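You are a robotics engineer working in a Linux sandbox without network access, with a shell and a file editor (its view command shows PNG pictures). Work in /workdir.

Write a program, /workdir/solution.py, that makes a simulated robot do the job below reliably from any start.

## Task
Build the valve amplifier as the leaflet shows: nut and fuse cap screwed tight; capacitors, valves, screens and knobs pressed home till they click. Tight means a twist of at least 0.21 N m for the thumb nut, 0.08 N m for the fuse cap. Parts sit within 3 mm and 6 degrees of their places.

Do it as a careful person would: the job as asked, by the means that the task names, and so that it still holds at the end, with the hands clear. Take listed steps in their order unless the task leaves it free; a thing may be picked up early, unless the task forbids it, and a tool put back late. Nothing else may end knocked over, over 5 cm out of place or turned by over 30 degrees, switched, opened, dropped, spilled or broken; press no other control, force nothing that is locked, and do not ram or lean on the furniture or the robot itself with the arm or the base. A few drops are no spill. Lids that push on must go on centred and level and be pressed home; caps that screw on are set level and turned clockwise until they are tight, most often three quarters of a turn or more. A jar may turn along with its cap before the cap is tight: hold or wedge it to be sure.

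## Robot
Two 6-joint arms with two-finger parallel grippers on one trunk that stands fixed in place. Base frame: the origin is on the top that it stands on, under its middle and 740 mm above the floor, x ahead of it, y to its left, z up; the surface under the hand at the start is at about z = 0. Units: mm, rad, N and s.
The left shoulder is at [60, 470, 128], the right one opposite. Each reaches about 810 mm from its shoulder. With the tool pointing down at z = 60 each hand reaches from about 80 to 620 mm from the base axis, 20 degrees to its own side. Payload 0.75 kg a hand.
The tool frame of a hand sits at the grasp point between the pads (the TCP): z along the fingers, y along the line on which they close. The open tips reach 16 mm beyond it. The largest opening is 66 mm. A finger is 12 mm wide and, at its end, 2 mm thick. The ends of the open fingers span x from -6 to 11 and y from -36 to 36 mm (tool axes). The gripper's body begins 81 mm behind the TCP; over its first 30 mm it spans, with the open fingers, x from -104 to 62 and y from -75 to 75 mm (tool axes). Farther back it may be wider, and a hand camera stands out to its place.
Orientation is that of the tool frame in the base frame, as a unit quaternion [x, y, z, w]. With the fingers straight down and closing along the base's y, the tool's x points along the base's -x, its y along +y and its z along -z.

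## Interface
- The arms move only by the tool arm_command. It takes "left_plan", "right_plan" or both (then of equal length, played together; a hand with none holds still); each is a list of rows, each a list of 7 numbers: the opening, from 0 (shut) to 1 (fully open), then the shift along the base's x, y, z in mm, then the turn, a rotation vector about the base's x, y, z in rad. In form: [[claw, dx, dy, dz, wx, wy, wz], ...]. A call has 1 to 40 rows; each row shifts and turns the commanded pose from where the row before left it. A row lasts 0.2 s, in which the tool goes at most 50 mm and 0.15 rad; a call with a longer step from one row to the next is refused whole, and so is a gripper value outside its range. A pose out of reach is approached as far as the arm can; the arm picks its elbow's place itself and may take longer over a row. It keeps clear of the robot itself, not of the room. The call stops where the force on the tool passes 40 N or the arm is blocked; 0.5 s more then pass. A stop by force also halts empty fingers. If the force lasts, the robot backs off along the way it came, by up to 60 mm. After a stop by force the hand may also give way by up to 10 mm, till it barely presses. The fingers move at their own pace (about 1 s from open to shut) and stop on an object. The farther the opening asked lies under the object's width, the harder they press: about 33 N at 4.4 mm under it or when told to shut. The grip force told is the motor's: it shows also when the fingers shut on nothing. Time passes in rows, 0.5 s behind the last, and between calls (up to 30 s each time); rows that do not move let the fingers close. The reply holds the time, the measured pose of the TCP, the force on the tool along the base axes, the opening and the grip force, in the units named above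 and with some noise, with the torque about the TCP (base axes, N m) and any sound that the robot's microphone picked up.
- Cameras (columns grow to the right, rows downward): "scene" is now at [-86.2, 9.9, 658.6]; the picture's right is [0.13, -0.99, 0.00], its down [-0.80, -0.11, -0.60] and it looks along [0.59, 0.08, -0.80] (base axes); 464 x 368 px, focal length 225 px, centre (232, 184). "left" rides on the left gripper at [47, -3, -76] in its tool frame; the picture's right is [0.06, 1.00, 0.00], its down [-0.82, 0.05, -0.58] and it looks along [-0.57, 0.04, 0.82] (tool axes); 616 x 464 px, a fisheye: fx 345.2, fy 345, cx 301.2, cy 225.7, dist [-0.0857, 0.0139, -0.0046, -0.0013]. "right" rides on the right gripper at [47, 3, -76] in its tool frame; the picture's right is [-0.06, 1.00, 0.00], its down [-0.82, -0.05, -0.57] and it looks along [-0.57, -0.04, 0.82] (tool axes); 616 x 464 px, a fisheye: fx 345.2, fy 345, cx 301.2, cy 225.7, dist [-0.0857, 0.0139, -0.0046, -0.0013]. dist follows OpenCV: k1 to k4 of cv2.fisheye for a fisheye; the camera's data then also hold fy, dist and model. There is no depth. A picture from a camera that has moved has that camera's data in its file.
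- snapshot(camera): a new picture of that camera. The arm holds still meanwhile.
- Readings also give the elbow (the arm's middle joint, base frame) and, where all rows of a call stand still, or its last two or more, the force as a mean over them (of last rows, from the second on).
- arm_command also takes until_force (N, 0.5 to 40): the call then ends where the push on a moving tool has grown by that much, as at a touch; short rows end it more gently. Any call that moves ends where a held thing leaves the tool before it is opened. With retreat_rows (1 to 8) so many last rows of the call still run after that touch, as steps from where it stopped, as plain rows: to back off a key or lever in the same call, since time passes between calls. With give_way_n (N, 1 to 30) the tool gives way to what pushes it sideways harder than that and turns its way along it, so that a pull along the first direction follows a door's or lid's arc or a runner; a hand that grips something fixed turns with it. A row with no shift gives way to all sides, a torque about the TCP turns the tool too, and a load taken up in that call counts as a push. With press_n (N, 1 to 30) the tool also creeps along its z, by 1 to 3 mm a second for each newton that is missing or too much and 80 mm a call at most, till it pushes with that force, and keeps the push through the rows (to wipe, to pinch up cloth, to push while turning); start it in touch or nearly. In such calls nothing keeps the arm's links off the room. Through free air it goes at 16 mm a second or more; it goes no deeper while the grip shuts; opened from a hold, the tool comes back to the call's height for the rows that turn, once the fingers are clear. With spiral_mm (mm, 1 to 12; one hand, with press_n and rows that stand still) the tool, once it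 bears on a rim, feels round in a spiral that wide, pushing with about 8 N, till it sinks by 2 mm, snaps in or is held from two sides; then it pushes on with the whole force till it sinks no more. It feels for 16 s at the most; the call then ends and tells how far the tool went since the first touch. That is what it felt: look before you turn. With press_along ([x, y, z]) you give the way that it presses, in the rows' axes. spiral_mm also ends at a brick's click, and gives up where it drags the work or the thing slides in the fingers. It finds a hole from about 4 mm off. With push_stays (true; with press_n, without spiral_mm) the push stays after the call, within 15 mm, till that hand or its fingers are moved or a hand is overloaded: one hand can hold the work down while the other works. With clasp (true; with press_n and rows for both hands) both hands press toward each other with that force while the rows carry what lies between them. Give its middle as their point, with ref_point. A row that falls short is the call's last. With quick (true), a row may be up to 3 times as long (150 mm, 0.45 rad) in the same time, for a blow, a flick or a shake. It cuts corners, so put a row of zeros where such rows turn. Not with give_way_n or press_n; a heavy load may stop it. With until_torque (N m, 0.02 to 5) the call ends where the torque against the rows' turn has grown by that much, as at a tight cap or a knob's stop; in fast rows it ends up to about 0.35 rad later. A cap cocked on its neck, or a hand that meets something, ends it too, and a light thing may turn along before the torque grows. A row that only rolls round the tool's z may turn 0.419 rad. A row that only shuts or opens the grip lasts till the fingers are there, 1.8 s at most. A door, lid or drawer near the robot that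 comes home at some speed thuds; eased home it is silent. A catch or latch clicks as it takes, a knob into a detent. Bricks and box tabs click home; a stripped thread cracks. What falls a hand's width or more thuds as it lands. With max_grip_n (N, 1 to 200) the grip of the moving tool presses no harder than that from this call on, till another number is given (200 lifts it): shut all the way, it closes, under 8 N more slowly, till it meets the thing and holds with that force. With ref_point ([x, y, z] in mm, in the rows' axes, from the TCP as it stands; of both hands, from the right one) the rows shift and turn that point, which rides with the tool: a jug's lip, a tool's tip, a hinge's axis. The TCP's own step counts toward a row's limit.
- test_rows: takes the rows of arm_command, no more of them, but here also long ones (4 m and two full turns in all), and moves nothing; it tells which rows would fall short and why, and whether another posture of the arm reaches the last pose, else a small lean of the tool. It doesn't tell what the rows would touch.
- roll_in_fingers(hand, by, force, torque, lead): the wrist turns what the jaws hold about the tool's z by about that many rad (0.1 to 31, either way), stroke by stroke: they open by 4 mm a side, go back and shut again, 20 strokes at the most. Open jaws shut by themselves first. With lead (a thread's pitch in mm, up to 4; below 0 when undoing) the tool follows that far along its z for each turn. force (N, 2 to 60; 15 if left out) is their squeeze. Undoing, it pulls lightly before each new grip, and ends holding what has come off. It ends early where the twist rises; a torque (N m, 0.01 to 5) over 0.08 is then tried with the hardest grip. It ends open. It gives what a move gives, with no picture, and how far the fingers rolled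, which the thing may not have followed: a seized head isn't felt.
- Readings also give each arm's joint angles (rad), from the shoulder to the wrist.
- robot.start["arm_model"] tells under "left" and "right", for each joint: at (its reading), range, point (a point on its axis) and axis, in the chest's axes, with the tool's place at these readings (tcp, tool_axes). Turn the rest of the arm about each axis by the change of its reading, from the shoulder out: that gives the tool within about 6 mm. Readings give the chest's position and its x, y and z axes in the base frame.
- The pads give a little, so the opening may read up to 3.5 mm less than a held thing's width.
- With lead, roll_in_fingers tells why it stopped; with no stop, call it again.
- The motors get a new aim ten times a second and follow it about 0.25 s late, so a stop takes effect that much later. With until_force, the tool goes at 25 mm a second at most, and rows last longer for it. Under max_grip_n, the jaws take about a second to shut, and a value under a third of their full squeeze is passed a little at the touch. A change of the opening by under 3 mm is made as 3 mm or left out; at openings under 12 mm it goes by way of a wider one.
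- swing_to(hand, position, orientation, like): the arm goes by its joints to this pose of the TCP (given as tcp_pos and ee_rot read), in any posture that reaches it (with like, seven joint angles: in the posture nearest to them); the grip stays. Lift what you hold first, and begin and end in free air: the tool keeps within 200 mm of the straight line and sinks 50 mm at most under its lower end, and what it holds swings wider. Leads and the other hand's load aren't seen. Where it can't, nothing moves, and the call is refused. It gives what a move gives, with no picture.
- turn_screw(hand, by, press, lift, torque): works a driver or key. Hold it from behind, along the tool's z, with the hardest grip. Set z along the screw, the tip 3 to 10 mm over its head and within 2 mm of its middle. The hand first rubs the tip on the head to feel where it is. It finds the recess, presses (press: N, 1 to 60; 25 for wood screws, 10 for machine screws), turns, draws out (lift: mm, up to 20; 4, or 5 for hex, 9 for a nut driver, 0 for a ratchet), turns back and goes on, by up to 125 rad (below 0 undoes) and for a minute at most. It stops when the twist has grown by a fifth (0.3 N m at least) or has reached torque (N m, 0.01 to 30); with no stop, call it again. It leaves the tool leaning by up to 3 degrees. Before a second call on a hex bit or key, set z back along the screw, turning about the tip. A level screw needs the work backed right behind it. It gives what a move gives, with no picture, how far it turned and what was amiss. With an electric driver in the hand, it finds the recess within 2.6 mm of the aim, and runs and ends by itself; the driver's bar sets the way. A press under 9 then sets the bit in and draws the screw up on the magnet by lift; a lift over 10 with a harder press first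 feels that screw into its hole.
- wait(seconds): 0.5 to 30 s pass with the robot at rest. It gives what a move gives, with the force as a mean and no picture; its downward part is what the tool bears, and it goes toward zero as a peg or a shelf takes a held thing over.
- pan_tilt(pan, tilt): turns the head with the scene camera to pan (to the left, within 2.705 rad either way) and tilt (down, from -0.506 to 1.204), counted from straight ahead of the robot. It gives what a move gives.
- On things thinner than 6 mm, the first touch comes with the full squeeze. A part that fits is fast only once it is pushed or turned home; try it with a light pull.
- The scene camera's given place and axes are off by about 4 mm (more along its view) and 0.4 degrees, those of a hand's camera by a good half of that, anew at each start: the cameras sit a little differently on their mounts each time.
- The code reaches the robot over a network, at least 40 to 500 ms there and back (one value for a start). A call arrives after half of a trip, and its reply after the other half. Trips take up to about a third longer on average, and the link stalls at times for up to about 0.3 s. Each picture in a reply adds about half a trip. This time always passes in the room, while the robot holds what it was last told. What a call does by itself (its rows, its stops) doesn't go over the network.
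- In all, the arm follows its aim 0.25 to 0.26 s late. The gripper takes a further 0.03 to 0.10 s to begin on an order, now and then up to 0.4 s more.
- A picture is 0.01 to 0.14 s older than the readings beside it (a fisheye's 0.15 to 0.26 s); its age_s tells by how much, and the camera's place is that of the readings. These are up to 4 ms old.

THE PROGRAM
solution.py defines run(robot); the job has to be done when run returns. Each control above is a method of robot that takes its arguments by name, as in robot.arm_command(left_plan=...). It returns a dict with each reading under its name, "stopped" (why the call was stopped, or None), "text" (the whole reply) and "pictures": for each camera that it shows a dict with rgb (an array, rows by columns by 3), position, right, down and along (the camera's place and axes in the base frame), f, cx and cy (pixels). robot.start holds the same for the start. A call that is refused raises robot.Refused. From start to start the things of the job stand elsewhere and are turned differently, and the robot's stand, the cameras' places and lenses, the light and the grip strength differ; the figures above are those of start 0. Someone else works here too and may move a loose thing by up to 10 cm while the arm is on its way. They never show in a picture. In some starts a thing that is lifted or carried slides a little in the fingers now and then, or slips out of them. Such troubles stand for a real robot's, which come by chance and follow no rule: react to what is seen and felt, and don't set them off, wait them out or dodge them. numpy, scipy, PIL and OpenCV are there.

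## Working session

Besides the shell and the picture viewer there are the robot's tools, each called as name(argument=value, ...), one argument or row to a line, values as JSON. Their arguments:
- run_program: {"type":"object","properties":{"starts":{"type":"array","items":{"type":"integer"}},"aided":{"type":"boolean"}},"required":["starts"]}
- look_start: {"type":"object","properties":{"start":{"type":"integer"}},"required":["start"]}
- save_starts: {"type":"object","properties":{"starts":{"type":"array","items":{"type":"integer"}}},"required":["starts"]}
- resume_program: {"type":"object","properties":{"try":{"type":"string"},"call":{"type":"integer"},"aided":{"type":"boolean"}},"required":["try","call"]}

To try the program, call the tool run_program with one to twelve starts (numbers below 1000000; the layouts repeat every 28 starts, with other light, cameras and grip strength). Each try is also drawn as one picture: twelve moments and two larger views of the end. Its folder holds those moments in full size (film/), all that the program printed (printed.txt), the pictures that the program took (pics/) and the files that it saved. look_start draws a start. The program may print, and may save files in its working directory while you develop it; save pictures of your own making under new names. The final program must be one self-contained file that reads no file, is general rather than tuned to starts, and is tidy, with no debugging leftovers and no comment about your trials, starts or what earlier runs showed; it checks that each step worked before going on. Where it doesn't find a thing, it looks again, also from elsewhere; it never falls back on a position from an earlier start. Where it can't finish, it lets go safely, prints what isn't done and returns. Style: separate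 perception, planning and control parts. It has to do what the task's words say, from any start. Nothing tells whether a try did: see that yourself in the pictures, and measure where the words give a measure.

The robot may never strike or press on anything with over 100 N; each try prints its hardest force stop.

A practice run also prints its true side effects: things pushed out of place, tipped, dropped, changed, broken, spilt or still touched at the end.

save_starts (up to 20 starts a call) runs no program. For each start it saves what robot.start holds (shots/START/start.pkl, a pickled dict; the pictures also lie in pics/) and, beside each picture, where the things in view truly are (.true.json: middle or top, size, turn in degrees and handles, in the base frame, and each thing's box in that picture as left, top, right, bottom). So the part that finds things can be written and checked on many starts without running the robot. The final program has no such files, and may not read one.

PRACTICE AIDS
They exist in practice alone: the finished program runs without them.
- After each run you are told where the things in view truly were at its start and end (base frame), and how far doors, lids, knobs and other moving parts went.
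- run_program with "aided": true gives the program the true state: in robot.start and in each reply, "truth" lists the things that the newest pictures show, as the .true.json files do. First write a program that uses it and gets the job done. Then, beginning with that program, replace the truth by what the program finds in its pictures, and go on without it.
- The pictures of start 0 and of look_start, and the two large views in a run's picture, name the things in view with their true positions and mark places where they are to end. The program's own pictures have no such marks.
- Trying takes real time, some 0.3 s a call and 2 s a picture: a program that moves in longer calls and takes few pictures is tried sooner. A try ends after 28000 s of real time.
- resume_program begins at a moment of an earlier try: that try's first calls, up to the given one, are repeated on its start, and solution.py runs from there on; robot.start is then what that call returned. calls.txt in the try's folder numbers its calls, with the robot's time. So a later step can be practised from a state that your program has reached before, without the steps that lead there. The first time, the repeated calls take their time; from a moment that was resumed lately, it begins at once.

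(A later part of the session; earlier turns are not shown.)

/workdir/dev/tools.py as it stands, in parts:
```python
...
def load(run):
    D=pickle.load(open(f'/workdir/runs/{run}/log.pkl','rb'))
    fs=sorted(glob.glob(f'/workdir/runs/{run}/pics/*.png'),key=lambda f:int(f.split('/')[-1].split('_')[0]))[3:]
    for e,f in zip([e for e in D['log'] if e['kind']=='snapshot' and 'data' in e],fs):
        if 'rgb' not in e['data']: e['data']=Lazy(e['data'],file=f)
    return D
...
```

```bash
cd /workdir/dev; python3 t40.py 015_start110 015_start116 2>&1 | cut -c1-230; cat t50.py; cat ov.py; cat mock.py
```

```text
#### 015_start110
transformer@47: |l0 tr0.98 p-3.2 d4.1/-0N
clamp disc@69: |l0 tr0.98 p-6.1 d-1.4/2N
thumb nut@86: |r0 |l0 tr0.94 p-3.9 SLIP( stopped in row 10 (left hand): the held thing left the tool) T(the hand has wandered) search search GIVENUP
fuse@209: |r0 tr0.93 p-6.0 d1.6/10N
fuse cap@228: |l-10 |r0 tr0.98 p1.7 p1.5 p1.1 p0.3 p2.4 SPI-0.8 TIGHT 0.20 19.73
C1@311: |r-90 |r-55 |l0 tr0.95 p-2.3 p-7.1 d1.0/11N 8:1.1/12 14:0.9/16 <SNAP> 20:-0.2/24
C2@370: |r43 |r0 tr0.93 p-1.6 p-5.8 d3.0/9N 8:2.7/16 <SNAP> 14:1.8/20
V2@415: |l43 |l0 tr0.87 p-3.2 d2.0/4N 8:0.0/8 14:-0.3/14 20:-0.4/20 <SNAP> 26:-1.3/27
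V3@455: |r-128 |r-55 |r0 tr0.88 p-2.0 p-3.0 d5.2/3N 8:3.0/12 14:2.8/14 20:2.4/20 <SNAP> 26:1.6/27
V4@511: |l-61 |l0 tr0.89 p-8.6 d-0.1/12N 8:-0.1/8 14:-0.1/19 <SNAP> 20:-1.3/27 FS
screen V2@559: |r-142 T(the valve screen is not where it) search |r-142 T(the valve screen is not where it) search |l-61 |r-128 |l43 |l0 tr0.96 p-6.8 d-0.1/7N 8:-0.1/9 14:-0.1/17 20:-4.3/18 26:-9.7/21 32:-22.7/17
screen V3@635: |r-61 |r0 tr0.87 p0.8 p-3.2 d3.1/8N 8:2.8/13 14:2.6/16 20:-1.6/19 26:-13.2/18 32:-18.0/21
screen V4@677: |r43 |r0 tr0.98 p-5.7 d2.8/13N 8:2.8/14 <SNAP> 14:1.9/20
V1@717: |r-61 |l0 tr0.63 p-7.1 d0.3/8N 8:0.2/13 14:0.1/17 <SNAP> 20:-1.0/23
V5@755: |l-61 |r0 tr0.99 p-4.5 d2.6/14N 8:2.5/17 <SNAP> 14:1.4/23
V6@796: |l-61 |r0 tr0.98 p-4.7 d4.1/18N 8:4.0/22 <SNAP> 14:2.9/21
GAIN@840: |l0 tr1.00 p-5.9 d-1.0/2N 8:-1.4/10 14:-1.4/16 20:-1.4/19 <SNAP> 26:-2.7/22
TONE@866: |l0
#### 015_start116
transformer@53: |l0 tr0.95 p-5.3 d-0.5/0N
clamp disc@74: |l0 tr0.98 p-2.6 d-0.8/6N
thumb nut@92: |r0 |l0 tr0.97 p-4.4 T(the thumb nut is not in the fing) search search GIVENUP
fuse@195: |r0 tr0.99 p-6.3 d0.7/6N
fuse cap@219: |l0 |r0 tr0.99 p-3.3 TIGHT 0.30 21.30
C1@303: |r36 |l0 tr0.91 p-7.0 d2.1/6N 8:2.0/13 <SNAP> 14:1.2/20
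C2@341: |r-61 |r-10 tr0.87 <SNAP> p-10.4 d-1.5/26N 8:-10.0/32 FS <POP> <SNAP>
V2@381: |l-61 |l0 tr0.94 p-7.2 d1.0/12N 8:1.0/13 14:1.1/19 <SNAP> 20:-0.2/26
V3@418: |r-90 |r-61 |l0 tr0.94 p-6.3 d2.2/12N 8:2.2/17 14:2.2/22 <SNAP> 20:1.2/24
V4@481: |l128 T(the green valve is not in the fi) search |l128 T(the green valve is not in the fi) search |l128 T(the green valve is not in the fi) GIVENUP
screen V2@527: |l-61 |l-61 |l0 |l128 |l43 |l0 tr0.99 p-6.1 d0.5/7N 8:0.4/12 14:0.4/17 20:-3.3/20 26:-7.9/20 32:-23.1/14
screen V3@604: |l75 |r-61 |l0 tr0.97 p-6.8 d1.8/12N 8:0.9/15 14:0.7/20 20:-3.9/22 26:-11.1/20 32:-21.5/22
screen V4@664: |r-90 |r-61 |l0 tr0.96 p-3.2 d2.1/11N 8:1.5/12 <SNAP> 14:0.3/17
V1@725: |r-61 |l0 tr0.77 p-7.6 d1.2/15N 8:1.2/18 14:1.1/20 <SNAP> 20:0.1/26
V5@767: |l-61 |r0 tr1.00 p-6.7 d2.3/2N 8:1.1/12 14:0.9/18 20:0.9/24 <SNAP> 26:-0.2/28
V6@807: |l36 |r0 tr0.90 p-7.7 d1.0/12N 8:1.0/11 14:0.7/21 <SNAP> 20:-0.2/22
GAIN@847: |l0 tr1.00
# in-hand fits on all hover pictures; profile images
from ov import *
import collections
RUNS15=['015_start%d'%s for s in (101,102,104,105,108,110,116)]
def held_fit(e):
    P=Picture(e['data'],e['mount']);K=KINDS[e['state']['kind']];H=e['state']['held']
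    M=np.array([[2,0,0,0,0,0],[0,0.4,0,0,0,0],[0,0,2.5,0,0,0],[0,0,0,0,0.02,0]],float)
    F,sh=fit_edges(P,K,H,M,PAD,P.blocked);return P,K,H,F,sh
if __name__=='__main__':
  prof=collections.defaultdict(list);res=collections.defaultdict(list)
  for run in RUNS15:
    L=load(run)['log']
    for i,e in enumerate(L):
        if e['tag'].startswith(('track','put')):
            t0=time.time();P,K,H,F,sh=held_fit(e);name=K.name if 'knob' not in K.name else 'knob'
            T=e['tool'][e['side']];mid=lambda F:(T@F@[0,0,K.height/2,1])[:3]
            tr=[t for t in e['truth'] if t[0] in NAMES and np.linalg.norm(np.array(t[1])-mid(F))<15]
            d=step_between(H,F);c=inverse(H)@F@[0,0,K.height/2,1]-[0,0,K.height/2,1]
            res[name].append((run[-3:],i+1,e['tag'][:3],sh,*(H[:3,:3]@c[:3]),d[4]*57.3,*((mid(H)[2]-tr[0][1][2],mid(F)[2]-tr[0][1][2]) if tr else (np.nan,np.nan))))
  for k,v in res.items():
    a=np.array([r[3:] for r in v],float);print(k.ljust(16),len(v),'sharp',np.percentile(a[:,0],[0,50]),'dx dy dz pitch zerr0 zerr1 med',np.nanmedian(a[:,1:],0).round(1),'sd',np.nanstd(a[:,1:],0).round(1))
  print(time.time()-t0);pickle.dump(dict(res),open('/tmp/res50.pkl','wb'))
# ov.py scale run:call ...   crops around the booked part, with its outline before (red) and the truth's middle (cyan)
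from lib import *
KINDS={k.name:k for k in list(KIT)+[FUSE,EMPTY_STAND]}
def draw(im,P,part,col):
    for *m,ax,ay,az,r,h in part.cylinders():
        a=np.array([ax,ay,az]);u,v=square_to(a);t=np.arange(40)[:,None]*math.pi/20
        for s in (-1,1):
            for q in P.project(m+s*h*a+r*(np.cos(t)*u+np.sin(t)*v)): cv2.circle(im,tuple(np.round(q).astype(int)),0,col,-1)
if __name__=='__main__':
    ims=[];labs=[];cache={}
    for a in sys.argv[2:]:
        run,n=a.split(':');n=int(n);run=run if 'start' in run else '015_start'+run
        L=cache.setdefault(run,None) or load(run)['log'];cache[run]=L;e=L[n-1]
        P=Picture(e['data'],e['place']);im=P.rgb.copy()
        for name,foot,axis in e['parts']: draw(im,P,Part(KINDS[name],foot,axis),(255,0,0))
        for t in e.get('truth',[]):
            if t[0] in NAMES: cv2.drawMarker(im,tuple(np.round(P.project(np.array(t[1],float))).astype(int)),(0,255,255),0,8)
        ims.append(im[:400,100:516]);labs.append(run[-3:]+':%d '%n+e['tag'])
    sc=float(sys.argv[1]);sheet(ims,int(1300/416/sc),'a',sc,labs)
"""Dry run of solution.py on a kinematic mock, to catch Python errors."""
import sys,os,pickle,random
src=open('/workdir/solution.py').read();exec(compile(src,'solution.py','exec'))
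sys.path.insert(0,'/workdir/dev');from tools import load
run_name=sys.argv[1];D=load(run_name);os.makedirs('/tmp/mock',exist_ok=True);os.chdir('/tmp/mock');open('notes.txt','w')
class Robot:
    class Refused(Exception): pass
    def __init__(s):
        s.start=pickle.load(open('/workdir/shots/%d/start.pkl'%(int(run_name.split('start')[1])%28),'rb'));s.t=0;s.arms={h:Kinematics(h) for h in SIDES}
        s.q={h:np.array(s.start[h+'_joint angles'])[[0,1,3,4,5,6]] for h in SIDES};s.aim={h:s.arms[h].forward(s.q[h]) for h in SIDES};s.gap={h:66. for h in SIDES};s.width=20;s.turned=0
    def reply(s,stopped=None,text=''):
        r=dict(t=s.t,stopped=stopped,text=text,pictures=s.start['pictures'])
        for h in SIDES: r.update({h+'_joint angles':np.insert(s.q[h],2,0).round(3),h+'_tcp_pos':s.arms[h].forward(s.q[h])[:3,3],h+'_ft_force':[0,0,0],h+'_moment':[0,0,0],h+'_finger_gap':s.gap[h]})
        return r
    def snapshot(s,camera): s.t+=.4;return s.reply()
    def pan_tilt(s,pan,tilt): return s.reply()
    def wait(s,seconds): return s.reply()
    def arm_command(s,left_plan=None,right_plan=None,**o):
        text='';s.t+=.8
        for h,pl in (('left',left_plan),('right',right_plan)):
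            if pl is None: continue
            assert 1<=len(pl)<=40
            for i,r in enumerate(pl):
                r=np.array(r);assert np.isfinite(r).all() and 0<=r[0]<=1 and np.linalg.norm(r[1:4])<=50
                w=np.linalg.norm(r[4:]);assert w<=.15 or (w<=.419 and not r[1:4].any() and np.linalg.norm(np.cross(unit(r[4:]),s.aim[h][:3,2]))<.01),r
                s.aim[h]=nudged(s.aim[h],r[1:]);s.t+=.2;q=s.arms[h].solve(s.aim[h])
                if np.isnan(q).any() or (q<Kinematics.LOW).any() or (q>Kinematics.HIGH).any(): print('out of reach',h,q);text='out of reach';continue
                s.q[h]=np.clip(s.q[h],q-Hand.PLAY,q+Hand.PLAY);s.gap[h]=r[0]*66 if r[0] else s.width-1
                if o.get('until_force',99)<10 and i==4: return s.reply('force',"on the row's line")
                if 'until_torque' in o:
                    s.turned+=w
                    if s.turned>30: s.aim[h]=s.arms[h].forward(s.q[h]);return s.reply('torque','')
            if text or 'press_n' in o: s.aim[h]=s.arms[h].forward(s.q[h])
        return s.reply(None,text+(' click' if random.random()<.5 else ''))
robot=Robot();KINDS={k.name:k for k in KIT}
def survey(self):
    self.model.__dict__.update({k:v for k,v in D['cal'].items() if k!='arms'});room=self.room=self.rig.room=Room(self.model,D['leaflet'])
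    for hand in self.rig.hands.values(): hand.move(hand.parking)
    room.parts=[Part(KINDS[n],f,a,fit,1,1) for n,f,a,fit,w in pickle.load(open(f'/workdir/dev/stock_{run_name}.pkl','rb'))]
    for e in D['log']:
        if 'joints' in e:
            P=Picture(e['data'],np.eye(4));P.taken=e['side'],e['joints'],e['gap'];self.rig.place(P);room.bare|=bare_cells(P,room.cells)
    room.update_clutter();spots=room.cells[::4,::4].reshape(-1,3)+UP*10;self.spots=spots[room.in_work_area(spots)]
    for side,hand in self.rig.hands.items(): self.views[side]=ViewPlanner(room,side,hand.picture(robot.start))
Scout.survey=survey
def refit(picture,part,doubt,rays=500):
    if part.state!=UPSIDE_DOWN: robot.width=HOLDS[payload(part).kind][0];robot.turned=0
    return Part(part.kind,part.foot,part.axis,.8 if part.state!=UPSIDE_DOWN else 0,1,1)
def track_chassis(picture,camera,*a): return camera,np.eye(6)*100,1.0
if os.path.exists('/workdir/dev/mock_more.py'): exec(open('/workdir/dev/mock_more.py').read())
run(robot);print('t',robot.t)
```

```bash
cd /workdir/dev; cat nv.sh; sh nv.sh 015_start110 "thumb nut" "fuse" | cut -c1-170 | tail -62
```

```text
#!/bin/bash
# nv.sh RUN [from-step-regex] [to-step-regex]
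f=/workdir/runs/$1/notes.txt
awk -v a="$2" -v b="$3" 'BEGIN{on=(a=="")} {if($0 ~ "===== " && a!="" && $0 ~ ("===== " a)) on=1; if(b!="" && $0 ~ ("===== " b)) on=0; if(on) print}' $f | grep -v -E "settled|\] gap |\] at None|changed by as much|torque grew" | sed -E 's/ +/ /g; s/\[ /[/g; s/ \]/]/g' | cut -c1-150
[86 179s] ===== thumb nut
[86 179s] plan right 0 16.48 [146.2 -158. 7.] [0. 0. 1.] -> (([140., -60., 7.]), 'standing')
[89 186s] look thumb nut standing fit 0.75 view 1.00 way 0.00 0.00 moved [-0.5 1. 0.] turn 0.00
[94 195s] in hand [0.2 -0.1 19.7] [-0. -0. -57.3]
[99 203s] touch True z off 0.39 [0.8 1.1 0.2]
[101 206s] plan left 0 0.03 [142. -54.7 7.] [0. 0. 1.] -> None
[104 214s] look thumb nut standing fit 0.83 view 1.00 way 1.00 0.00 moved [0.8 -2.5 0.] turn 0.00
[109 223s] in hand [-0.8 -2.5 17.2] [-0.1 0.1 -57.3]
[113 229s] track 0.94 shift [-0.4 -0.5 0.8]
[119 239s] peck 0 [-0.3 1.1 93.4] -> [0.2 0. -3.9] [-0.3 -0.2] [2.5 -2.8 2.5] 26.20
[120 241s] variant low 0.10
[120 241s] roll range 2.65 -2.75 twist 0.00
[121 244s] rolled 2.42 twist -0.00 [1.6 -1.1 -0.5] [-0.5 -1. 86.3] 26.20
[128 256s] regrip 26.60 0.03 [-0.2 -0.4 19.4]
[129 261s] rolled 7.54 twist 0.07 [-2.8 1.9 1.9] [-0.7 -0.3 84.9] 26.30
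[134 270s] regrip 26.80 -0.02 [-0.3 -0.4 19.]
[135 275s] rolled 12.69 twist 0.06 [0.3 -2.8 -2.4] [-0.6 -1. 85.6] 26.80
[140 284s] regrip 26.90 -0.03 [0.3 -0.8 18.3]
[141 289s] rolled 17.85 twist 0.01 [0.4 -0.9 3.5] [-1.2 -0.3 83.5] 26.90
[146 298s] regrip 26.60 0.02 [0.7 -1. 19.6]
[147 304s] rolled 22.99 twist 0.03 [-3.9 2.5 -6.1] [-2.2 -1.3 84.2] 26.20
[154 316s] regrip 26.20 -0.01 [-1.2 -2.2 20.1]
[155 323s] rolled 28.13 twist 0.06 [-0.3 -0.9 -2.9] [-3.7 -1.2 83.9] 26.20
[161 333s] regrip 26.50 0.02 [-0.1 -2.7 19.7]
[162 340s] rolled 33.28 twist 0.04 [-4. 2.7 -8.] [-5.1 -1.6 82.9] 26.20
[168 351s] regrip 25.70 -0.02 [-1.3 -4. 17.6]
[169 358s] rolled 37.80 twist -0.19 [0.2 -0.9 2.7] [-9.2 1. 82.5] 23.80
[170 360s] slow 0.10 by 0.039 twist -0.02 [1.4 -2. 0.2] [-9.4 1.5 82.6] 23.40
[171 364s] stopped in row 10 (left hand): the held thing left the tool; the commanded pose is now the measured one
[171 364s] slow 0.15 by 0.174 twist 0.02 [1.7 -1.6 1.1] [-14.5 10.9 83.1] 0.00
[172 367s] slow 0.20 by 0.234 twist 0.06 [4.3 -3. 2.] [-15.6 11.9 82.9] 0.00
[172 367s] TROUBLE the hand has wandered
[180 384s] search thumb nut 150 []
[209 440s] search thumb nut 2000 []
[209 440s] NONE TO BE SEEN
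[209 440s] GIVEN UP thumb nut
```

```bash
cd /workdir/dev; python3 t40.py 015_start101 015_start102 015_start104 015_start105 015_start108 2>&1 | grep -E "####|nut|fuse" | cut -c1-200; sh nv.sh 015_start108 "thumb nut" "fuse" | cut -c1-150 | tail -50
```

```text
#### 015_start101
thumb nut@89: |r0 |l0 tr0.99 p-5.2 TIGHT 0.30 38.42
fuse@183: |r0 tr0.99 p-2.3 p-7.6 d1.7/5N
fuse cap@211: |l0 |r0 tr1.00 p-3.3 TIGHT 0.20 19.84
#### 015_start102
thumb nut@93: |r0 T(the thumb nut is not in the fing) search |r0 tr0.92 p-2.4 p1.5 p-2.8 T(the thumb nut is not in the fing) search search GIVENUP
fuse@206: |r0 tr0.91 p-3.3 d1.7/9N
fuse cap@232: |l0 tr0.88 p0.3 p2.2 p0.1 p1.2 p-0.5 SPI1.3
#### 015_start104
thumb nut@97: |r20 |l0 tr0.97 p-4.3 T(the thumb nut is not in the fing) search T(no hand gets at the thumb nut) T(no hand gets at the thumb nut) GIVENUP
fuse@160: |r0 tr0.95 p-4.4 d3.0/3N
fuse cap@182: |l20 T(the fuse cap is not in the finge) search |l20 |r0 tr0.98 p-3.5 TIGHT 0.30 19.29
#### 015_start105
thumb nut@98: |r-20 |l0 tr0.94 p-3.9 T(the thumb nut is not in the fing) search search T(no hand gets at the thumb nut) T(no hand gets at the thumb nut) GIVENUP
fuse@201: |r0 tr0.98 p-3.4 d2.1/3N
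fuse cap@224: |l0 |r0 tr1.00 p0.4 p-1.7 p0.0 p-2.0 p0.2 SPI-2.5 TIGHT 0.20 19.19
#### 015_start108
thumb nut@86: |r20 |l0 tr0.89 p-3.1 TIGHT 0.40 38.12
fuse@160: |l-20 tr0.88 p-7.9 d0.6/15N
fuse cap@182: |l0 tr0.87 p-2.1 p-0.8 p-2.5 TIGHT 0.25 19.12
[86 173s] ===== thumb nut
[86 173s] plan right 20 17.70 [373.8 -214.7 7.] [0. 0. 1.] -> (([100., -60., 7.]), 'standing')
[89 179s] look thumb nut standing fit 0.92 view 1.00 way 0.00 0.00 moved [-0.1 0.7 0.] turn 0.00
[94 188s] in hand [-4. -0.7 18.5] [19.6 0.1 -53.9]
[99 196s] touch True z off 0.79 [0.6 6.3 0.6]
[101 199s] plan left 0 0.33 [100.6 -57.7 7.] [0. 0. 1.] -> None
[104 207s] look thumb nut standing fit 0.84 view 1.00 way 1.00 0.00 moved [3.4 -0.8 0.] turn 0.00
[110 218s] in hand [-1.1 -0.9 16.5] [-0.1 0.2 -57.3]
[114 224s] track 0.89 shift [-0.3 0.4 -1.4]
[116 228s] peck 0 [-0.3 0. 96.6] -> [0.2 -0.7 -3.1] [-0.3 0.4] [-1.6 4.6 17.4] 26.10
[117 229s] variant low 0.10
[117 229s] roll range 2.66 -2.74 twist 0.07
[118 232s] rolled 2.51 twist 0.04 [1.2 -3.6 2.9] [0.1 -0.3 88.2] 26.10
[124 242s] regrip 26.50 0.02 [-0.5 0.1 19.9]
[125 247s] rolled 7.62 twist 0.02 [-0.5 2.8 0.7] [-0.6 -0.3 86.4] 26.50
[128 253s] regrip 26.90 0.04 [-0.3 0.2 19.2]
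[129 258s] rolled 12.78 twist 0.03 [0.4 -2.2 -0.7] [-0.4 -0.4 85.9] 26.90
[132 264s] regrip 26.90 0.00 [0.4 0.3 20.6]
[133 269s] rolled 17.95 twist 0.04 [-1. 2.9 -1.] [-0.4 -0.2 84.8] 26.90
[136 275s] regrip 26.50 -0.01 [0.7 0.3 20.8]
[137 280s] rolled 23.10 twist 0.06 [-0.9 4.5 0.9] [-0.4 -0.5 84.3] 26.50
[140 286s] regrip 26.10 -0.03 [0.1 0.4 21.7]
[141 291s] rolled 28.25 twist 0.04 [1.6 0.6 0.] [-0.4 -0.4 83.4] 26.10
[145 298s] regrip 26.50 0.03 [-0.1 0.3 19.3]
[146 303s] rolled 33.39 twist 0.10 [-0.7 1.8 -1.2] [-0.4 -0.3 82.2] 26.10
[149 308s] regrip 26.50 -0.01 [0.7 0.2 19.9]
[150 313s] rolled 37.76 twist -0.18 [0.3 0.2 1.4] [-0.6 -0.7 81.4] 26.10
[151 315s] slow 0.10 by 0.014 twist -0.04 [-0.3 0.8 -0.5] [-0.7 -0.7 81.4] 26.10
[152 316s] slow 0.15 by 0.012 twist -0.02 [-0.6 1.1 0.1] [-0.7 -0.7 81.4] 26.10
[153 318s] slow 0.20 by 0.044 twist 0.01 [0.1 -0.1 0.5] [-0.8 -0.7 81.4] 26.10
[154 321s] slow 0.25 by 0.043 twist -0.01 [0.5 0.9 0.4] [-0.6 -0.6 81.5] 26.10
[155 324s] slow 0.30 by 0.067 twist 0.00 [-0.5 0.6 0.] [-0.6 -0.6 81.5] 26.10
[156 329s] slow 0.40 by 0.181 twist 0.02 [-0.3 1.2 0.8] [-0.4 -0.6 81.4] 26.50
[156 329s] TIGHT 0.40 38.12
```

```bash
cd /workdir/runs; grep -l roll_in */calls.txt; grep -h -c give_way */calls.txt | tr '\n' ' '; for r in $(grep -l roll_in */calls.txt); do d=$(dirname $r); echo "## $d"; grep roll_in $r | cut -c1-200; grep -i -E "roll" $d/notes.txt $d/printed.txt 2>/dev/null | cut -c1-330 | head -12; done
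```

```text
011_start0/calls.txt
011_start23/calls.txt
0 0 0 0 0 0 0 0 0 0 0 0 0 0 0 0 0 0 0 0 0 0 0 0 0 0 0 0 0 0 0 0 0 0 0 0 0 0 0 0 0 0 ## 011_start0
143 402.4 s roll_in_fingers
144 481.4 s roll_in_fingers
145 483.5 s roll_in_fingers
219 670.4 s roll_in_fingers
220 742.4 s roll_in_fingers
221 810.3 s roll_in_fingers
011_start0/notes.txt:[143 402s]     roll_in_fingers  fingers rolled: 11.03 | strokes: 6
011_start0/notes.txt:[143 402s] rolled [-1.2  4.9 70.6] 65.80 [ 0.7  0.5  1.4 -0.   1.3 -2.6]
011_start0/notes.txt:[144 481s]     roll_in_fingers the grip shut on nothing fingers rolled: 5.655 | strokes: 3 | stopped: the grip shut on nothing
011_start0/notes.txt:[144 481s] rolled [-16.7  27.4  66.7] 0.00 [ 0.7  0.5  1.4 -0.1  1.3 -1.9]
011_start0/notes.txt:[145 484s]     roll_in_fingers the jaws are shut, and hold nothing fingers rolled: 0.0 | strokes: 0 | stopped: the jaws are shut, and hold nothing
011_start0/notes.txt:[145 484s] rolled [-16.7  27.4  66.7] 0.00 [ 0.7  0.5  1.4 -0.1  1.3 -1.9]
011_start0/notes.txt:[219 670s]     roll_in_fingers  fingers rolled: 4.189 | strokes: 7
011_start0/notes.txt:[219 670s] rolled [-0.   0.7 54.1] 65.90 [0.8 0.7 1.1 0.  1.4 2.7]
011_start0/notes.txt:[220 742s]     roll_in_fingers  fingers rolled: 6.283 | strokes: 5
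011_start0/notes.txt:[220 742s] rolled [ 1.1  0.4 47.8] 65.80 [0.8 0.7 1.1 0.  1.4 2.6]
011_start0/notes.txt:[221 810s]     roll_in_fingers  fingers rolled: 7.4 | strokes: 7
011_start0/notes.txt:[221 810s] rolled [ 2.4 -0.2 43.2] 34.60 [0.8 0.7 1.1 0.  1.4 2.7]
## 011_start23
170 465.4 s roll_in_fingers
171 513.2 s roll_in_fingers
011_start23/notes.txt:[170 465s]     roll_in_fingers  fingers rolled: 11.38 | strokes: 5
011_start23/notes.txt:[170 465s] rolled [-1.1 -2.7 49.2] 65.70 [ 1.4 -0.   2.1 -0.   1.  -2.9]
011_start23/notes.txt:[171 513s]     roll_in_fingers the twist at the wrist rose to the torque asked for fingers rolled: 8.412 | strokes: 5 | stopped: the twist at the wrist rose to the torque asked for
011_start23/notes.txt:[171 513s] rolled [-0.2 -0.4 46.6] 34.80 [ 1.4 -0.   2.2 -0.   1.  -1.5]
```

```bash
cd /workdir/dev; awk '/===== V4/{on=1} /===== screen V2/{on=0} on' ../runs/015_start116/notes.txt | sed -E 's/ +/ /g' | cut -c1-170 | head -30; grep -h -B7 "TROUBLE.*not in the fingers" ../runs/015_start10[24]/notes.txt | sed -E 's/ +/ /g' | cut -c1-150 | grep -v -E "rolled|regrip|settled"
```

```text
[481 991s] ===== V4
[481 991s] plan left 128 34.20 [196.8 482.6 10. ] [-0.4 0.9 0. ] -> (([260., 380., 10.]), 'lying')
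[483 996s] look green valve lying fit 0.83 view 1.00 way 5.81 12.14 moved [ 2. -1.4 0. ] turn 1.34
[486 1001s] settled 3 [-1.5 0.3 -1.8] [-0.1 0.4 -0. ]
[487 1003s] left hand out of reach, approached as far as the arm can: row 3 (row 3: the arm would meet the robot's body; short by 11.0 mm and 0.017 rad)
[488 1004s] left hand out of reach, approached as far as the arm can: row 1 (row 1: the arm would meet the robot's body; short by 4.0 mm and 0.017 rad)
[488 1004s] at None [ -2.4 -1.3 -21. ] [14.4 -0.9 9.7]
[489 1005s] left hand out of reach, approached as far as the arm can: row 1 (row 1: the arm would meet the robot's body; short by 3.0 mm and 0.017 rad)
[489 1005s] at None [ -2.3 -1.3 -20.9] [13. -0.7 10.3]
[490 1007s] in hand [-37.4 4. 4.5] [44.6 0.4 36. ]
[490 1007s] gap 0.00 of 20
[490 1007s] TROUBLE the green valve is not in the fingers
[497 1015s] search green valve 150 [(([196.3, 482.9, 10. ]), 'lying', np.float64(0.55))]
[497 1015s] plan left 128 34.19 [196.3 482.9 10. ] [-0.4 0.9 0. ] -> (([260., 380., 10.]), 'lying')
[499 1020s] look green valve lying fit 0.82 view 1.00 way 3.95 10.13 moved [ 2.5 -1.8 0. ] turn 0.10
[503 1028s] settled 3 [-0.7 0.3 -1. ] [-0. 0.1 0.2]
[504 1029s] left hand out of reach, approached as far as the arm can: row 2 (row 2: the arm would meet the robot's body; short by 4.0 mm and 0.0 rad)
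[505 1030s] left hand out of reach, approached as far as the arm can: row 2 (row 2: the arm would meet the robot's body; short by 6.0 mm and 0.0 rad)
[505 1030s] at None [ -2. -1.3 -21.2] [16.5 -1.8 11.2]
[506 1031s] left hand out of reach, approached as far as the arm can: row 1 (row 1: the arm would meet the robot's body; short by 3.0 mm and 0.017 rad)
[506 1031s] at None [ -1.9 -1.3 -21.1] [15.8 -2.3 10.7]
[507 1033s] in hand [-37.6 5.1 4.4] [44.6 0.4 35.9]
[507 1033s] gap 0.00 of 20
[507 1033s] TROUBLE the green valve is not in the fingers
[514 1042s] search green valve 150 [(([196.7, 482.6, 10. ]), 'lying', np.float64(0.55))]
[514 1042s] plan left 128 34.19 [196.7 482.6 10. ] [-0.4 0.9 0. ] -> (([260., 380., 10.]), 'lying')
[516 1047s] look green valve lying fit 0.80 view 1.00 way 5.03 11.11 moved [ 2.2 -1.4 0. ] turn 0.92
[520 1054s] settled 3 [-0.7 0.1 -0.4] [-0.1 -0.3 0.4]
[521 1056s] left hand out of reach, approached as far as the arm can: row 2 (row 2: the arm would meet the robot's body; short by 4.0 mm and 0.0 rad)
[522 1057s] left hand out of reach, approached as far as the arm can: row 2 (row 2: the arm would meet the robot's body; short by 6.0 mm and 0.0 rad)
[93 189s] ===== thumb nut
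[93 189s] plan right 0 0.25 [ 328.8 -329.1 7. ] [0. 0. 1.] -> None
[96 195s] look thumb nut standing fit 0.81 view 1.00 way 0.00 0.00 moved [ 0.3 -0.8 0. ] turn 0.00
[100 203s] at None [-1.2 0.2 -0.1] [1.2 0.2 3.7]
[101 205s] in hand [-0.6 1. 18.9] [ 0.1 -0.1 -57.3]
[101 205s] gap 0.00 of 28
[101 205s] TROUBLE the thumb nut is not in the fingers
--
[163 324s] slow 0.10 by 0.225 twist 0.03 [ -6.3 -11.4 0.2] [-2.1 3.5 85.9] 25.70
[167 330s] gap 25.20 of 28
[168 331s] stopped in row 3 (right hand): the torque grew by the amount asked; the commanded pose is now the measured one
[168 331s] gap 22.90 of 28
[168 331s] TROUBLE the thumb nut is not in the fingers
--
[144 342s] gap 26.40 of 28
[151 356s] gap 26.40 of 28
[152 362s] stopped in row 18 (left hand): the torque grew by the amount asked; the commanded pose is now the measured one
[152 362s] gap 23.50 of 28
[152 362s] TROUBLE the thumb nut is not in the fingers
--
[182 422s] ===== fuse cap
[182 422s] plan left 20 17.46 [244.4 283.4 13.5] [0. 0. 1.] -> (([100. , 60. , 13.5]), 'standing')
[185 430s] look fuse cap standing fit 0.81 view 1.00 way 0.00 0.00 moved [-0.3 0.7 0. ] turn 0.00
[189 440s] at None [ 0.1 -0.9 0.8] [ 0. -0.1 3.3]
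[190 442s] in hand [-5.8 -0.5 23.9] [ 19.7 0.2 -53.8]
[190 442s] gap 0.00 of 22
[190 442s] TROUBLE the fuse cap is not in the fingers
```

```bash
cd /workdir/dev; python3 t40.py 015_start101 015_start102 015_start104 015_start105 015_start108 2>&1 | grep -v -E "^thumb|^fuse|^transf|^clamp" | sed -E 's/ [0-9]+:[-0-9.]+\/[-0-9]+//g; s/ d[-0-9.]+\/[-0-9]+N//; s/the //g' | cut -c1-160
```

```text
#### 015_start101
C1@286: |r36 T(capacitor is not where it wa) search |r-55 |l0 tr0.80 p-7.6 <SNAP>
C2@337: |r105 |r105 |r43 |r-20 tr0.88 p-2.4 p-1.7 p-3.3 FS
V2@408: |l43 |l0 tr0.00 tr0.89 p-6.9 <SNAP>
V3@450: |r-90 |r-55 |l0 tr0.84 p-3.8 <SNAP>
V4@506: |l-61 |l0 tr0.93 p-4.2 <SNAP> FS
screen V2@547: |l-61 |l-61 |l0 tr0.98 p-5.0
screen V3@590: |l-90 |l43 |l0 |l-142 |l0 |l-142 |l0 |l-142 |l0 |l-142 |l0 |l-142 |l0 |l-142 GIVENUP
screen V4@631: |l-10 |l-142 |l-10 |l-142 |l-10 |l-142 |l-10 |l-142 |l-10 |l-142 |l-10 |l-142 |l-10 |l-142 GIVENUP
V1@659: |r-55 |l0 tr0.89 p-7.0 <SNAP>
V5@697: |l-61 |r0 tr1.00 p-0.8 p-7.4 <SNAP>
V6@742: |l43 T(black valve is not in fi) search |l43 T(black valve is not in fi) search |l-55 |r0 tr0.97 p-5.2
GAIN@815: |l0 tr0.92 p-6.7 <SNAP>
TONE@841: |l0 tr0.98 p-1.9 p-3.7 <SNAP>
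LEVEL@873: |r0 tr1.00 p-4.6 <SNAP>
#### 015_start102
C1@368: |l50 |r-90 |l50 T(capacitor is not where it wa) search |l50 |r-61 |l50 |r-61 |l50 |r-61 |l50 |r43 T(capacitor is not where it wa) search |l50 |r43 T(cap
C2@415: |r-61 |r0 tr0.81 p-6.0 <SNAP>
V2@455: |r-61 |l0 tr0.97 p-1.7 p-4.8 <SNAP>
V3@507: |l36 |l0 tr0.91 p-6.4 <SNAP>
V4@546: |l43 |l0 tr0.91 p0.4 p-5.9 <SNAP>
screen V2@587: |r-61 |r-61 |l-10 tr0.92 p-5.9 <SNAP> FS
screen V3@638: |r-55 |r43 |r-10 tr0.91 p-6.5
screen V4@690: |l-55 |l-55 |l0 tr0.96 p0.9 p0.2 p0.5 p-5.8
V1@755: |r50 |l-10 tr0.96 p-1.9 p-6.5 <SNAP>
V5@806: |l36 |l0 tr0.91 p-6.6 <SNAP>
V6@847: |l-105 |l43 |l0 tr0.96 p-6.2 <SNAP>
GAIN@898: |r-20 tr0.83 p-8.7 <SNAP> FS
TONE@922: |l0 tr0.94 p-7.6 <SNAP>
#### 015_start104
C1@270: |r50 |l0 tr0.97 p-0.9 p-7.0 <SNAP>
C2@316: |r-55 |r-55 |r-10 tr0.88 p-6.0 <SNAP>
V2@361: |l-90 T(green valve is not where it ) search search |l43 search search |l0 tr0.94 p-7.7 <SNAP>
V3@471: search search |r50 search search |l0 T(green valve is not where it ) search search GIVENUP
V4@588: search |l0 T(green valve is not where it ) search search |l0 T(green valve is not where it ) search search |l0 T(green valve is not where it ) GIVENUP
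screen V2@670: |l36 |l0 tr0.96 p-4.9
screen V3@712: |r50 |l0 tr0.90 p-7.1 <SNAP>
screen V4@754: |r50
#### 015_start105
C1@328: |r43 T(capacitor is not where it wa) search |r43 |r0 tr0.81 p-7.7 <SNAP>
C2@374: |r43 |r43 |r50 T(capacitor is not where it wa) search |r-48 |r0 tr0.89 p-6.2 <SNAP>
V2@421: |l-128 |l43 |l0 tr0.91 p-6.6 <SNAP>
V3@479: |l43 |l0 tr0.91 p-4.3 <SNAP>
V4@520: |l-55 |l0 tr0.94 p-7.5 <SNAP> <POP> <SNAP>
screen V2@559: |r-55 |r-48 |l0 tr0.96 p-6.9 <SNAP> <POP> <SNAP>
screen V3@609: |r36 |r0 tr1.00 p0.2 p-5.2
screen V4@656: |l43 |l0 tr0.95 p-5.3
V1@699: |l50 |l0 tr0.81 p-6.9 <SNAP>
V5@737: |l36 |l43 T(black valve is not in fi) search |l36 |l43 T(black valve is not in fi) search |l-61 |r0 tr1.00 p-5.8 <SNAP>
V6@809: |l-61 |r0 tr0.96 p-3.6 <SNAP>
GAIN@854: |l0 tr0.94 p-4.3 <SNAP>
TONE@881: |l0 tr0.95 p-0.6 p-1.0 p-6.3 <SNAP>
LEVEL@920: |r0 tr0.99 p-6.6 <SNAP>
#### 015_start108
C1@245: |r-55 |l0 tr0.87 p-3.8 <SNAP>
C2@285: |r-61 |l0 tr0.82 p-7.1 <SNAP>
V2@327: |r-55 |l0 T(green valve is not where it ) search |l0 T(green valve is not where it ) search |l0 T(green valve is not where it ) GIVENUP
V3@361: |l-48 |l0 tr0.89 p-5.4 <SNAP>
V4@397: |l90 |l43 |l0 tr0.83 p-4.7 <SNAP>
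screen V2@448: |r50 |l0 tr0.94 p-6.7 <SNAP>
screen V3@489: |r128 |r-48 |l0 tr0.95 p-5.5
screen V4@536: |l-90 |l-61 |l0 tr0.99 p-7.0
V1@592: |l-61 |l0 tr0.00 tr0.00 T(chassis is not where it was) search search GIVENUP
V5@656: |l50 |l0 tr0.87 p-5.7 <SNAP>
V6@694: |l50 |l0 tr0.94 p-6.7 <SNAP>
GAIN@731: |r0 tr0.90 p-5.6 <SNAP> FS
TONE@761: |l0 T(blue knob is not in fing) search |l0 T(blue knob is not in fing) search |l0 T(blue knob is not in fing) GIVENUP
LEVEL@807: |l10 tr0.95 p-7.1 <SNAP>
```

```bash
cd /workdir/dev; awk '/===== TONE/{on=1} /===== LEVEL/{on=0} on' ../runs/015_start108/notes.txt | sed -E 's/ +/ /g' | cut -c1-170 | head -14;  awk '/===== V5/{on=1} /===== V6/{on=0} on' ../runs/015_start105/notes.txt | sed -E 's/ +/ /g' | cut -c1-170 | head -24
```

```text
[761 1447s] ===== TONE
[761 1447s] plan left 0 0.46 [170.3 380.4 9.8] [0. 0. 1.] -> None
[763 1453s] left hand out of reach, approached as far as the arm can: row 6 (row 6: the arm would meet the robot's body; short by 8.0 mm and 0.0 rad)
[764 1453s] look blue knob standing fit 0.83 view 1.00 way 0.00 0.00 moved [-0.6 -0.8 0. ] turn 0.00
[765 1454s] left hand out of reach, approached as far as the arm can: row 2 (row 2: the arm would meet the robot's body; short by 12.0 mm and 0.0 rad)
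[766 1455s] left hand out of reach, approached as far as the arm can: row 1 (row 1: the arm would meet the robot's body; short by 4.0 mm and 0.017 rad)
[767 1456s] left hand out of reach, approached as far as the arm can: row 1 (row 1: the arm would meet the robot's body; short by 4.0 mm and 0.017 rad)
[768 1457s] left hand out of reach, approached as far as the arm can: row 1 (row 1: the arm would meet the robot's body; short by 4.0 mm and 0.017 rad)
[768 1457s] settled 3 [ 13.1 -3.7 -55.1] [ 0.4 -1.9 -0.1]
[769 1458s] left hand out of reach, approached as far as the arm can: row 1 (row 1: the arm would meet the robot's body; short by 4.0 mm and 0.017 rad)
[770 1459s] left hand out of reach, approached as far as the arm can: row 1 (row 1: the arm would meet the robot's body; short by 4.0 mm and 0.017 rad)
[770 1459s] at None [ 13.2 -3.9 -76.4] [ 2.7 -2. 1.7]
[771 1460s] left hand out of reach, approached as far as the arm can: row 1 (row 1: the arm would meet the robot's body; short by 4.0 mm and 0.017 rad)
[771 1460s] at None [ 13.3 -3.9 -76.4] [ 2.6 -1.2 1.4]
[737 1355s] ===== V5
[737 1355s] plan left 36 25.21 [270.7 254.9 15.5] [-0.8 0.6 0. ] -> (([ 60., -140., 40.]), 'standing')
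[739 1359s] look black valve lying fit 0.44 view 0.78 way 1.59 2.73 moved [-13.5 8.2 0. ] turn 0.81
[739 1359s] plan left 43 25.13 [257.3 263.1 15.5] [-0.8 0.6 0. ] -> (([100., 60., 40.]), 'standing')
[741 1362s] look black valve lying fit 0.46 view 1.00 way 2.73 6.11 moved [-5.7 5. 0. ] turn 0.10
[744 1367s] settled 3 [ 1.5 -0.1 -3. ] [-0.3 -0.2 0.7]
[746 1371s] at None [ 0.5 0.2 -0.3] [ 1.7 -0.5 3.9]
[747 1372s] in hand [-28.3 1. 44.8] [ 38.7 -0.2 -42.3]
[747 1372s] gap 25.30 of 31
[747 1372s] TROUBLE the black valve is not in the fingers
[754 1381s] search black valve 150 [(([273.8, 255.3, 15.5]), 'lying', np.float64(0.37))]
[754 1381s] plan left 36 24.89 [273.8 255.3 15.5] [-0.8 0.6 0. ] -> (([ 60., -140., 40.]), 'standing')
[756 1388s] look black valve lying fit 0.45 view 0.77 way 0.14 0.95 moved [-13.9 8. 0. ] turn 2.09
[756 1388s] plan left 43 25.97 [259.9 263.4 15.5] [-0.8 0.6 0. ] -> (([100., 60., 40.]), 'standing')
[758 1391s] look black valve lying fit 0.52 view 1.00 way 0.95 4.18 moved [-3.5 4. 0. ] turn 1.01
[761 1396s] settled 3 [0. 0.3 2.2] [-0.2 -0.7 -0.1]
[763 1400s] at None [ 1.7 -0.4 -0.6] [0.9 0.2 2.3]
[764 1402s] in hand [-29.7 -0.3 45.5] [ 39. -0.1 -41.9]
[764 1402s] gap 25.50 of 31
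[764 1402s] TROUBLE the black valve is not in the fingers
[771 1411s] search black valve 150 [(([276.3, 253.2, 15.5]), 'lying', np.float64(0.63))]
[771 1411s] plan left -61 20.00 [276.3 253.2 15.5] [ 0.8 -0.6 0. ] -> (([ 60., -140., 40.]), 'standing')
[773 1417s] look black valve lying fit 0.79 view 1.00 way 1.39 2.66 moved [1. 1.7 0. ] turn 2.09
[774 1419s] settled 1 [ 1. 0.7 -0.4] [-0. 0.1 -0. ]
```

save_starts(
  starts=[118,200,201,202,203,204,205,206,207,208,209,210,211,212,213,214,215,216,217,218],
)

```text
shots/118: start.pkl, pics/000_scene.true.json, pics/000_right.true.json, pics/000_left.true.json
shots/200: start.pkl, pics/000_scene.true.json, pics/000_right.true.json, pics/000_left.true.json
shots/201: start.pkl, pics/000_scene.true.json, pics/000_right.true.json, pics/000_left.true.json
shots/202: start.pkl, pics/000_scene.true.json, pics/000_right.true.json, pics/000_left.true.json
shots/203: start.pkl, pics/000_scene.true.json, pics/000_right.true.json, pics/000_left.true.json
shots/204: start.pkl, pics/000_scene.true.json, pics/000_right.true.json, pics/000_left.true.json
shots/205: start.pkl, pics/000_scene.true.json, pics/000_right.true.json, pics/000_left.true.json
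shots/206: start.pkl, pics/000_scene.true.json, pics/000_right.true.json, pics/000_left.true.json
shots/207: start.pkl, pics/000_scene.true.json, pics/000_right.true.json, pics/000_left.true.json
shots/208: start.pkl, pics/000_scene.true.json, pics/000_right.true.json, pics/000_left.true.json
shots/209: start.pkl, pics/000_scene.true.json, pics/000_right.true.json, pics/000_left.true.json
shots/210: start.pkl, pics/000_scene.true.json, pics/000_right.true.json, pics/000_left.true.json
shots/211: start.pkl, pics/000_scene.true.json, pics/000_right.true.json, pics/000_left.true.json
shots/212: start.pkl, pics/000_scene.true.json, pics/000_right.true.json, pics/000_left.true.json
shots/213: start.pkl, pics/000_scene.true.json, pics/000_right.true.json, pics/000_left.true.json
shots/214: start.pkl, pics/000_scene.true.json, pics/000_right.true.json, pics/000_left.true.json
shots/215: start.pkl, pics/000_scene.true.json, pics/000_right.true.json, pics/000_left.true.json
shots/216: start.pkl, pics/000_scene.true.json, pics/000_right.true.json, pics/000_left.true.json
shots/217: start.pkl, pics/000_scene.true.json, pics/000_right.true.json, pics/000_left.true.json
shots/218: start.pkl, pics/000_scene.true.json, pics/000_right.true.json, pics/000_left.true.json
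```

save_starts(
  starts=[219,220,221,222,223,224,225,226,227,228,229,230,231,232,233,234,235,236,237,238],
)

```text
shots/219: start.pkl, pics/000_scene.true.json, pics/000_right.true.json, pics/000_left.true.json
shots/220: start.pkl, pics/000_scene.true.json, pics/000_right.true.json, pics/000_left.true.json
shots/221: start.pkl, pics/000_scene.true.json, pics/000_right.true.json, pics/000_left.true.json
shots/222: start.pkl, pics/000_scene.true.json, pics/000_right.true.json, pics/000_left.true.json
shots/223: start.pkl, pics/000_scene.true.json, pics/000_right.true.json, pics/000_left.true.json
shots/224: start.pkl, pics/000_scene.true.json, pics/000_right.true.json, pics/000_left.true.json
shots/225: start.pkl, pics/000_scene.true.json, pics/000_right.true.json, pics/000_left.true.json
shots/226: start.pkl, pics/000_scene.true.json, pics/000_right.true.json, pics/000_left.true.json
shots/227: start.pkl, pics/000_scene.true.json, pics/000_right.true.json, pics/000_left.true.json
shots/228: start.pkl, pics/000_scene.true.json, pics/000_right.true.json, pics/000_left.true.json
shots/229: start.pkl, pics/000_scene.true.json, pics/000_right.true.json, pics/000_left.true.json
shots/230: start.pkl, pics/000_scene.true.json, pics/000_right.true.json, pics/000_left.true.json
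shots/231: start.pkl, pics/000_scene.true.json, pics/000_right.true.json, pics/000_left.true.json
shots/232: start.pkl, pics/000_scene.true.json, pics/000_right.true.json, pics/000_left.true.json
shots/233: start.pkl, pics/000_scene.true.json, pics/000_right.true.json, pics/000_left.true.json
shots/234: start.pkl, pics/000_scene.true.json, pics/000_right.true.json, pics/000_left.true.json
shots/235: start.pkl, pics/000_scene.true.json, pics/000_right.true.json, pics/000_left.true.json
shots/236: start.pkl, pics/000_scene.true.json, pics/000_right.true.json, pics/000_left.true.json
shots/237: start.pkl, pics/000_scene.true.json, pics/000_right.true.json, pics/000_left.true.json
shots/238: start.pkl, pics/000_scene.true.json, pics/000_right.true.json, pics/000_left.true.json
```

save_starts(
  starts=[239,240,241,242,243,244,245,246,247,248,249,250,251,252,253,254,255,256,257,258],
)

```text
shots/239: start.pkl, pics/000_scene.true.json, pics/000_right.true.json, pics/000_left.true.json
shots/240: start.pkl, pics/000_scene.true.json, pics/000_right.true.json, pics/000_left.true.json
shots/241: start.pkl, pics/000_scene.true.json, pics/000_right.true.json, pics/000_left.true.json
shots/242: start.pkl, pics/000_scene.true.json, pics/000_right.true.json, pics/000_left.true.json
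shots/243: start.pkl, pics/000_scene.true.json, pics/000_right.true.json, pics/000_left.true.json
shots/244: start.pkl, pics/000_scene.true.json, pics/000_right.true.json, pics/000_left.true.json
shots/245: start.pkl, pics/000_scene.true.json, pics/000_right.true.json, pics/000_left.true.json
shots/246: start.pkl, pics/000_scene.true.json, pics/000_right.true.json, pics/000_left.true.json
shots/247: start.pkl, pics/000_scene.true.json, pics/000_right.true.json, pics/000_left.true.json
shots/248: start.pkl, pics/000_scene.true.json, pics/000_right.true.json, pics/000_left.true.json
shots/249: start.pkl, pics/000_scene.true.json, pics/000_right.true.json, pics/000_left.true.json
shots/250: start.pkl, pics/000_scene.true.json, pics/000_right.true.json, pics/000_left.true.json
shots/251: start.pkl, pics/000_scene.true.json, pics/000_right.true.json, pics/000_left.true.json
shots/252: start.pkl, pics/000_scene.true.json, pics/000_right.true.json, pics/000_left.true.json
shots/253: start.pkl, pics/000_scene.true.json, pics/000_right.true.json, pics/000_left.true.json
shots/254: start.pkl, pics/000_scene.true.json, pics/000_right.true.json, pics/000_left.true.json
shots/255: start.pkl, pics/000_scene.true.json, pics/000_right.true.json, pics/000_left.true.json
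shots/256: start.pkl, pics/000_scene.true.json, pics/000_right.true.json, pics/000_left.true.json
shots/257: start.pkl, pics/000_scene.true.json, pics/000_right.true.json, pics/000_left.true.json
shots/258: start.pkl, pics/000_scene.true.json, pics/000_right.true.json, pics/000_left.true.json
```

```bash
cd /workdir/dev; python3 - <<'E'
from tools import load
L=load('015_start110')['log']
for e in L:
    if 'snap' in e['text'] or 'left the tool' in e['text']: print(e['text'],{k:v for k,v in e['o'].items() if 'left_' not in k and 'right_' not in k});
    if 'snap' in e['text']: break
E
sh nv.sh 015_start101 V6 GAIN | tail -9
```

```text
stopped in row 10 (left hand): the held thing left the tool; the commanded pose is now the measured one {'stopped': 'stopped in row 10 (left hand): the held thing left the tool; the commanded pose is now the measured one', 't': 364.0, "left joints allow a turn about the tool's z of": [0.873, -5.061], 'head pan, tilt': [-0.003, 1.094], 'stopped in row 10 (left hand)': 'the held thing left the tool; the commanded pose is now the measured one'}
heard: snap {'stopped': None, 't': 764.6, "left joints allow a turn about the tool's z of": [2.967, -2.967], 'head pan, tilt': [-0.003, 1.094], 'heard': 'snap'}
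[794 1556s] in hand [3.2 0.2 54.2] [-0.1 -0. -57.3]
[798 1561s] track 0.97 shift [0.6 -0. -0.1]
[804 1572s] peck 0 [0.1 -0.3 53.2] -> [-1.2 0.5 -5.2] [0.3 -0.1] [3.6 4.3 3.3] 28.90
[805 1573s] down [-2.4 1.3 1.4] [0.6 -0.4] [5.6 6.4 6.6] 28.90
[806 1575s] push 8 [-1.9 0.9 1.3] [0.5 -0.4] [1. 2.6 9.1] 28.90
[807 1577s] push 14 [-1.8 0.9 1.3] [0.5 -0.3] [8.9 12.4 19.2] 28.90
[808 1579s] push 20 [-1.2 0.5 1.3] [0.5 -0.4] [11.4 13.2 25.7] 28.90
[809 1581s] push 26 [-0. -0.6 0.7] [0.3 -0.1] [5.1 6.3 29.6] 28.90
[810 1583s] push 32 [0.7 -1.4 0.3] [0.1 0.1] [5.8 6.9 35.] 28.90
```

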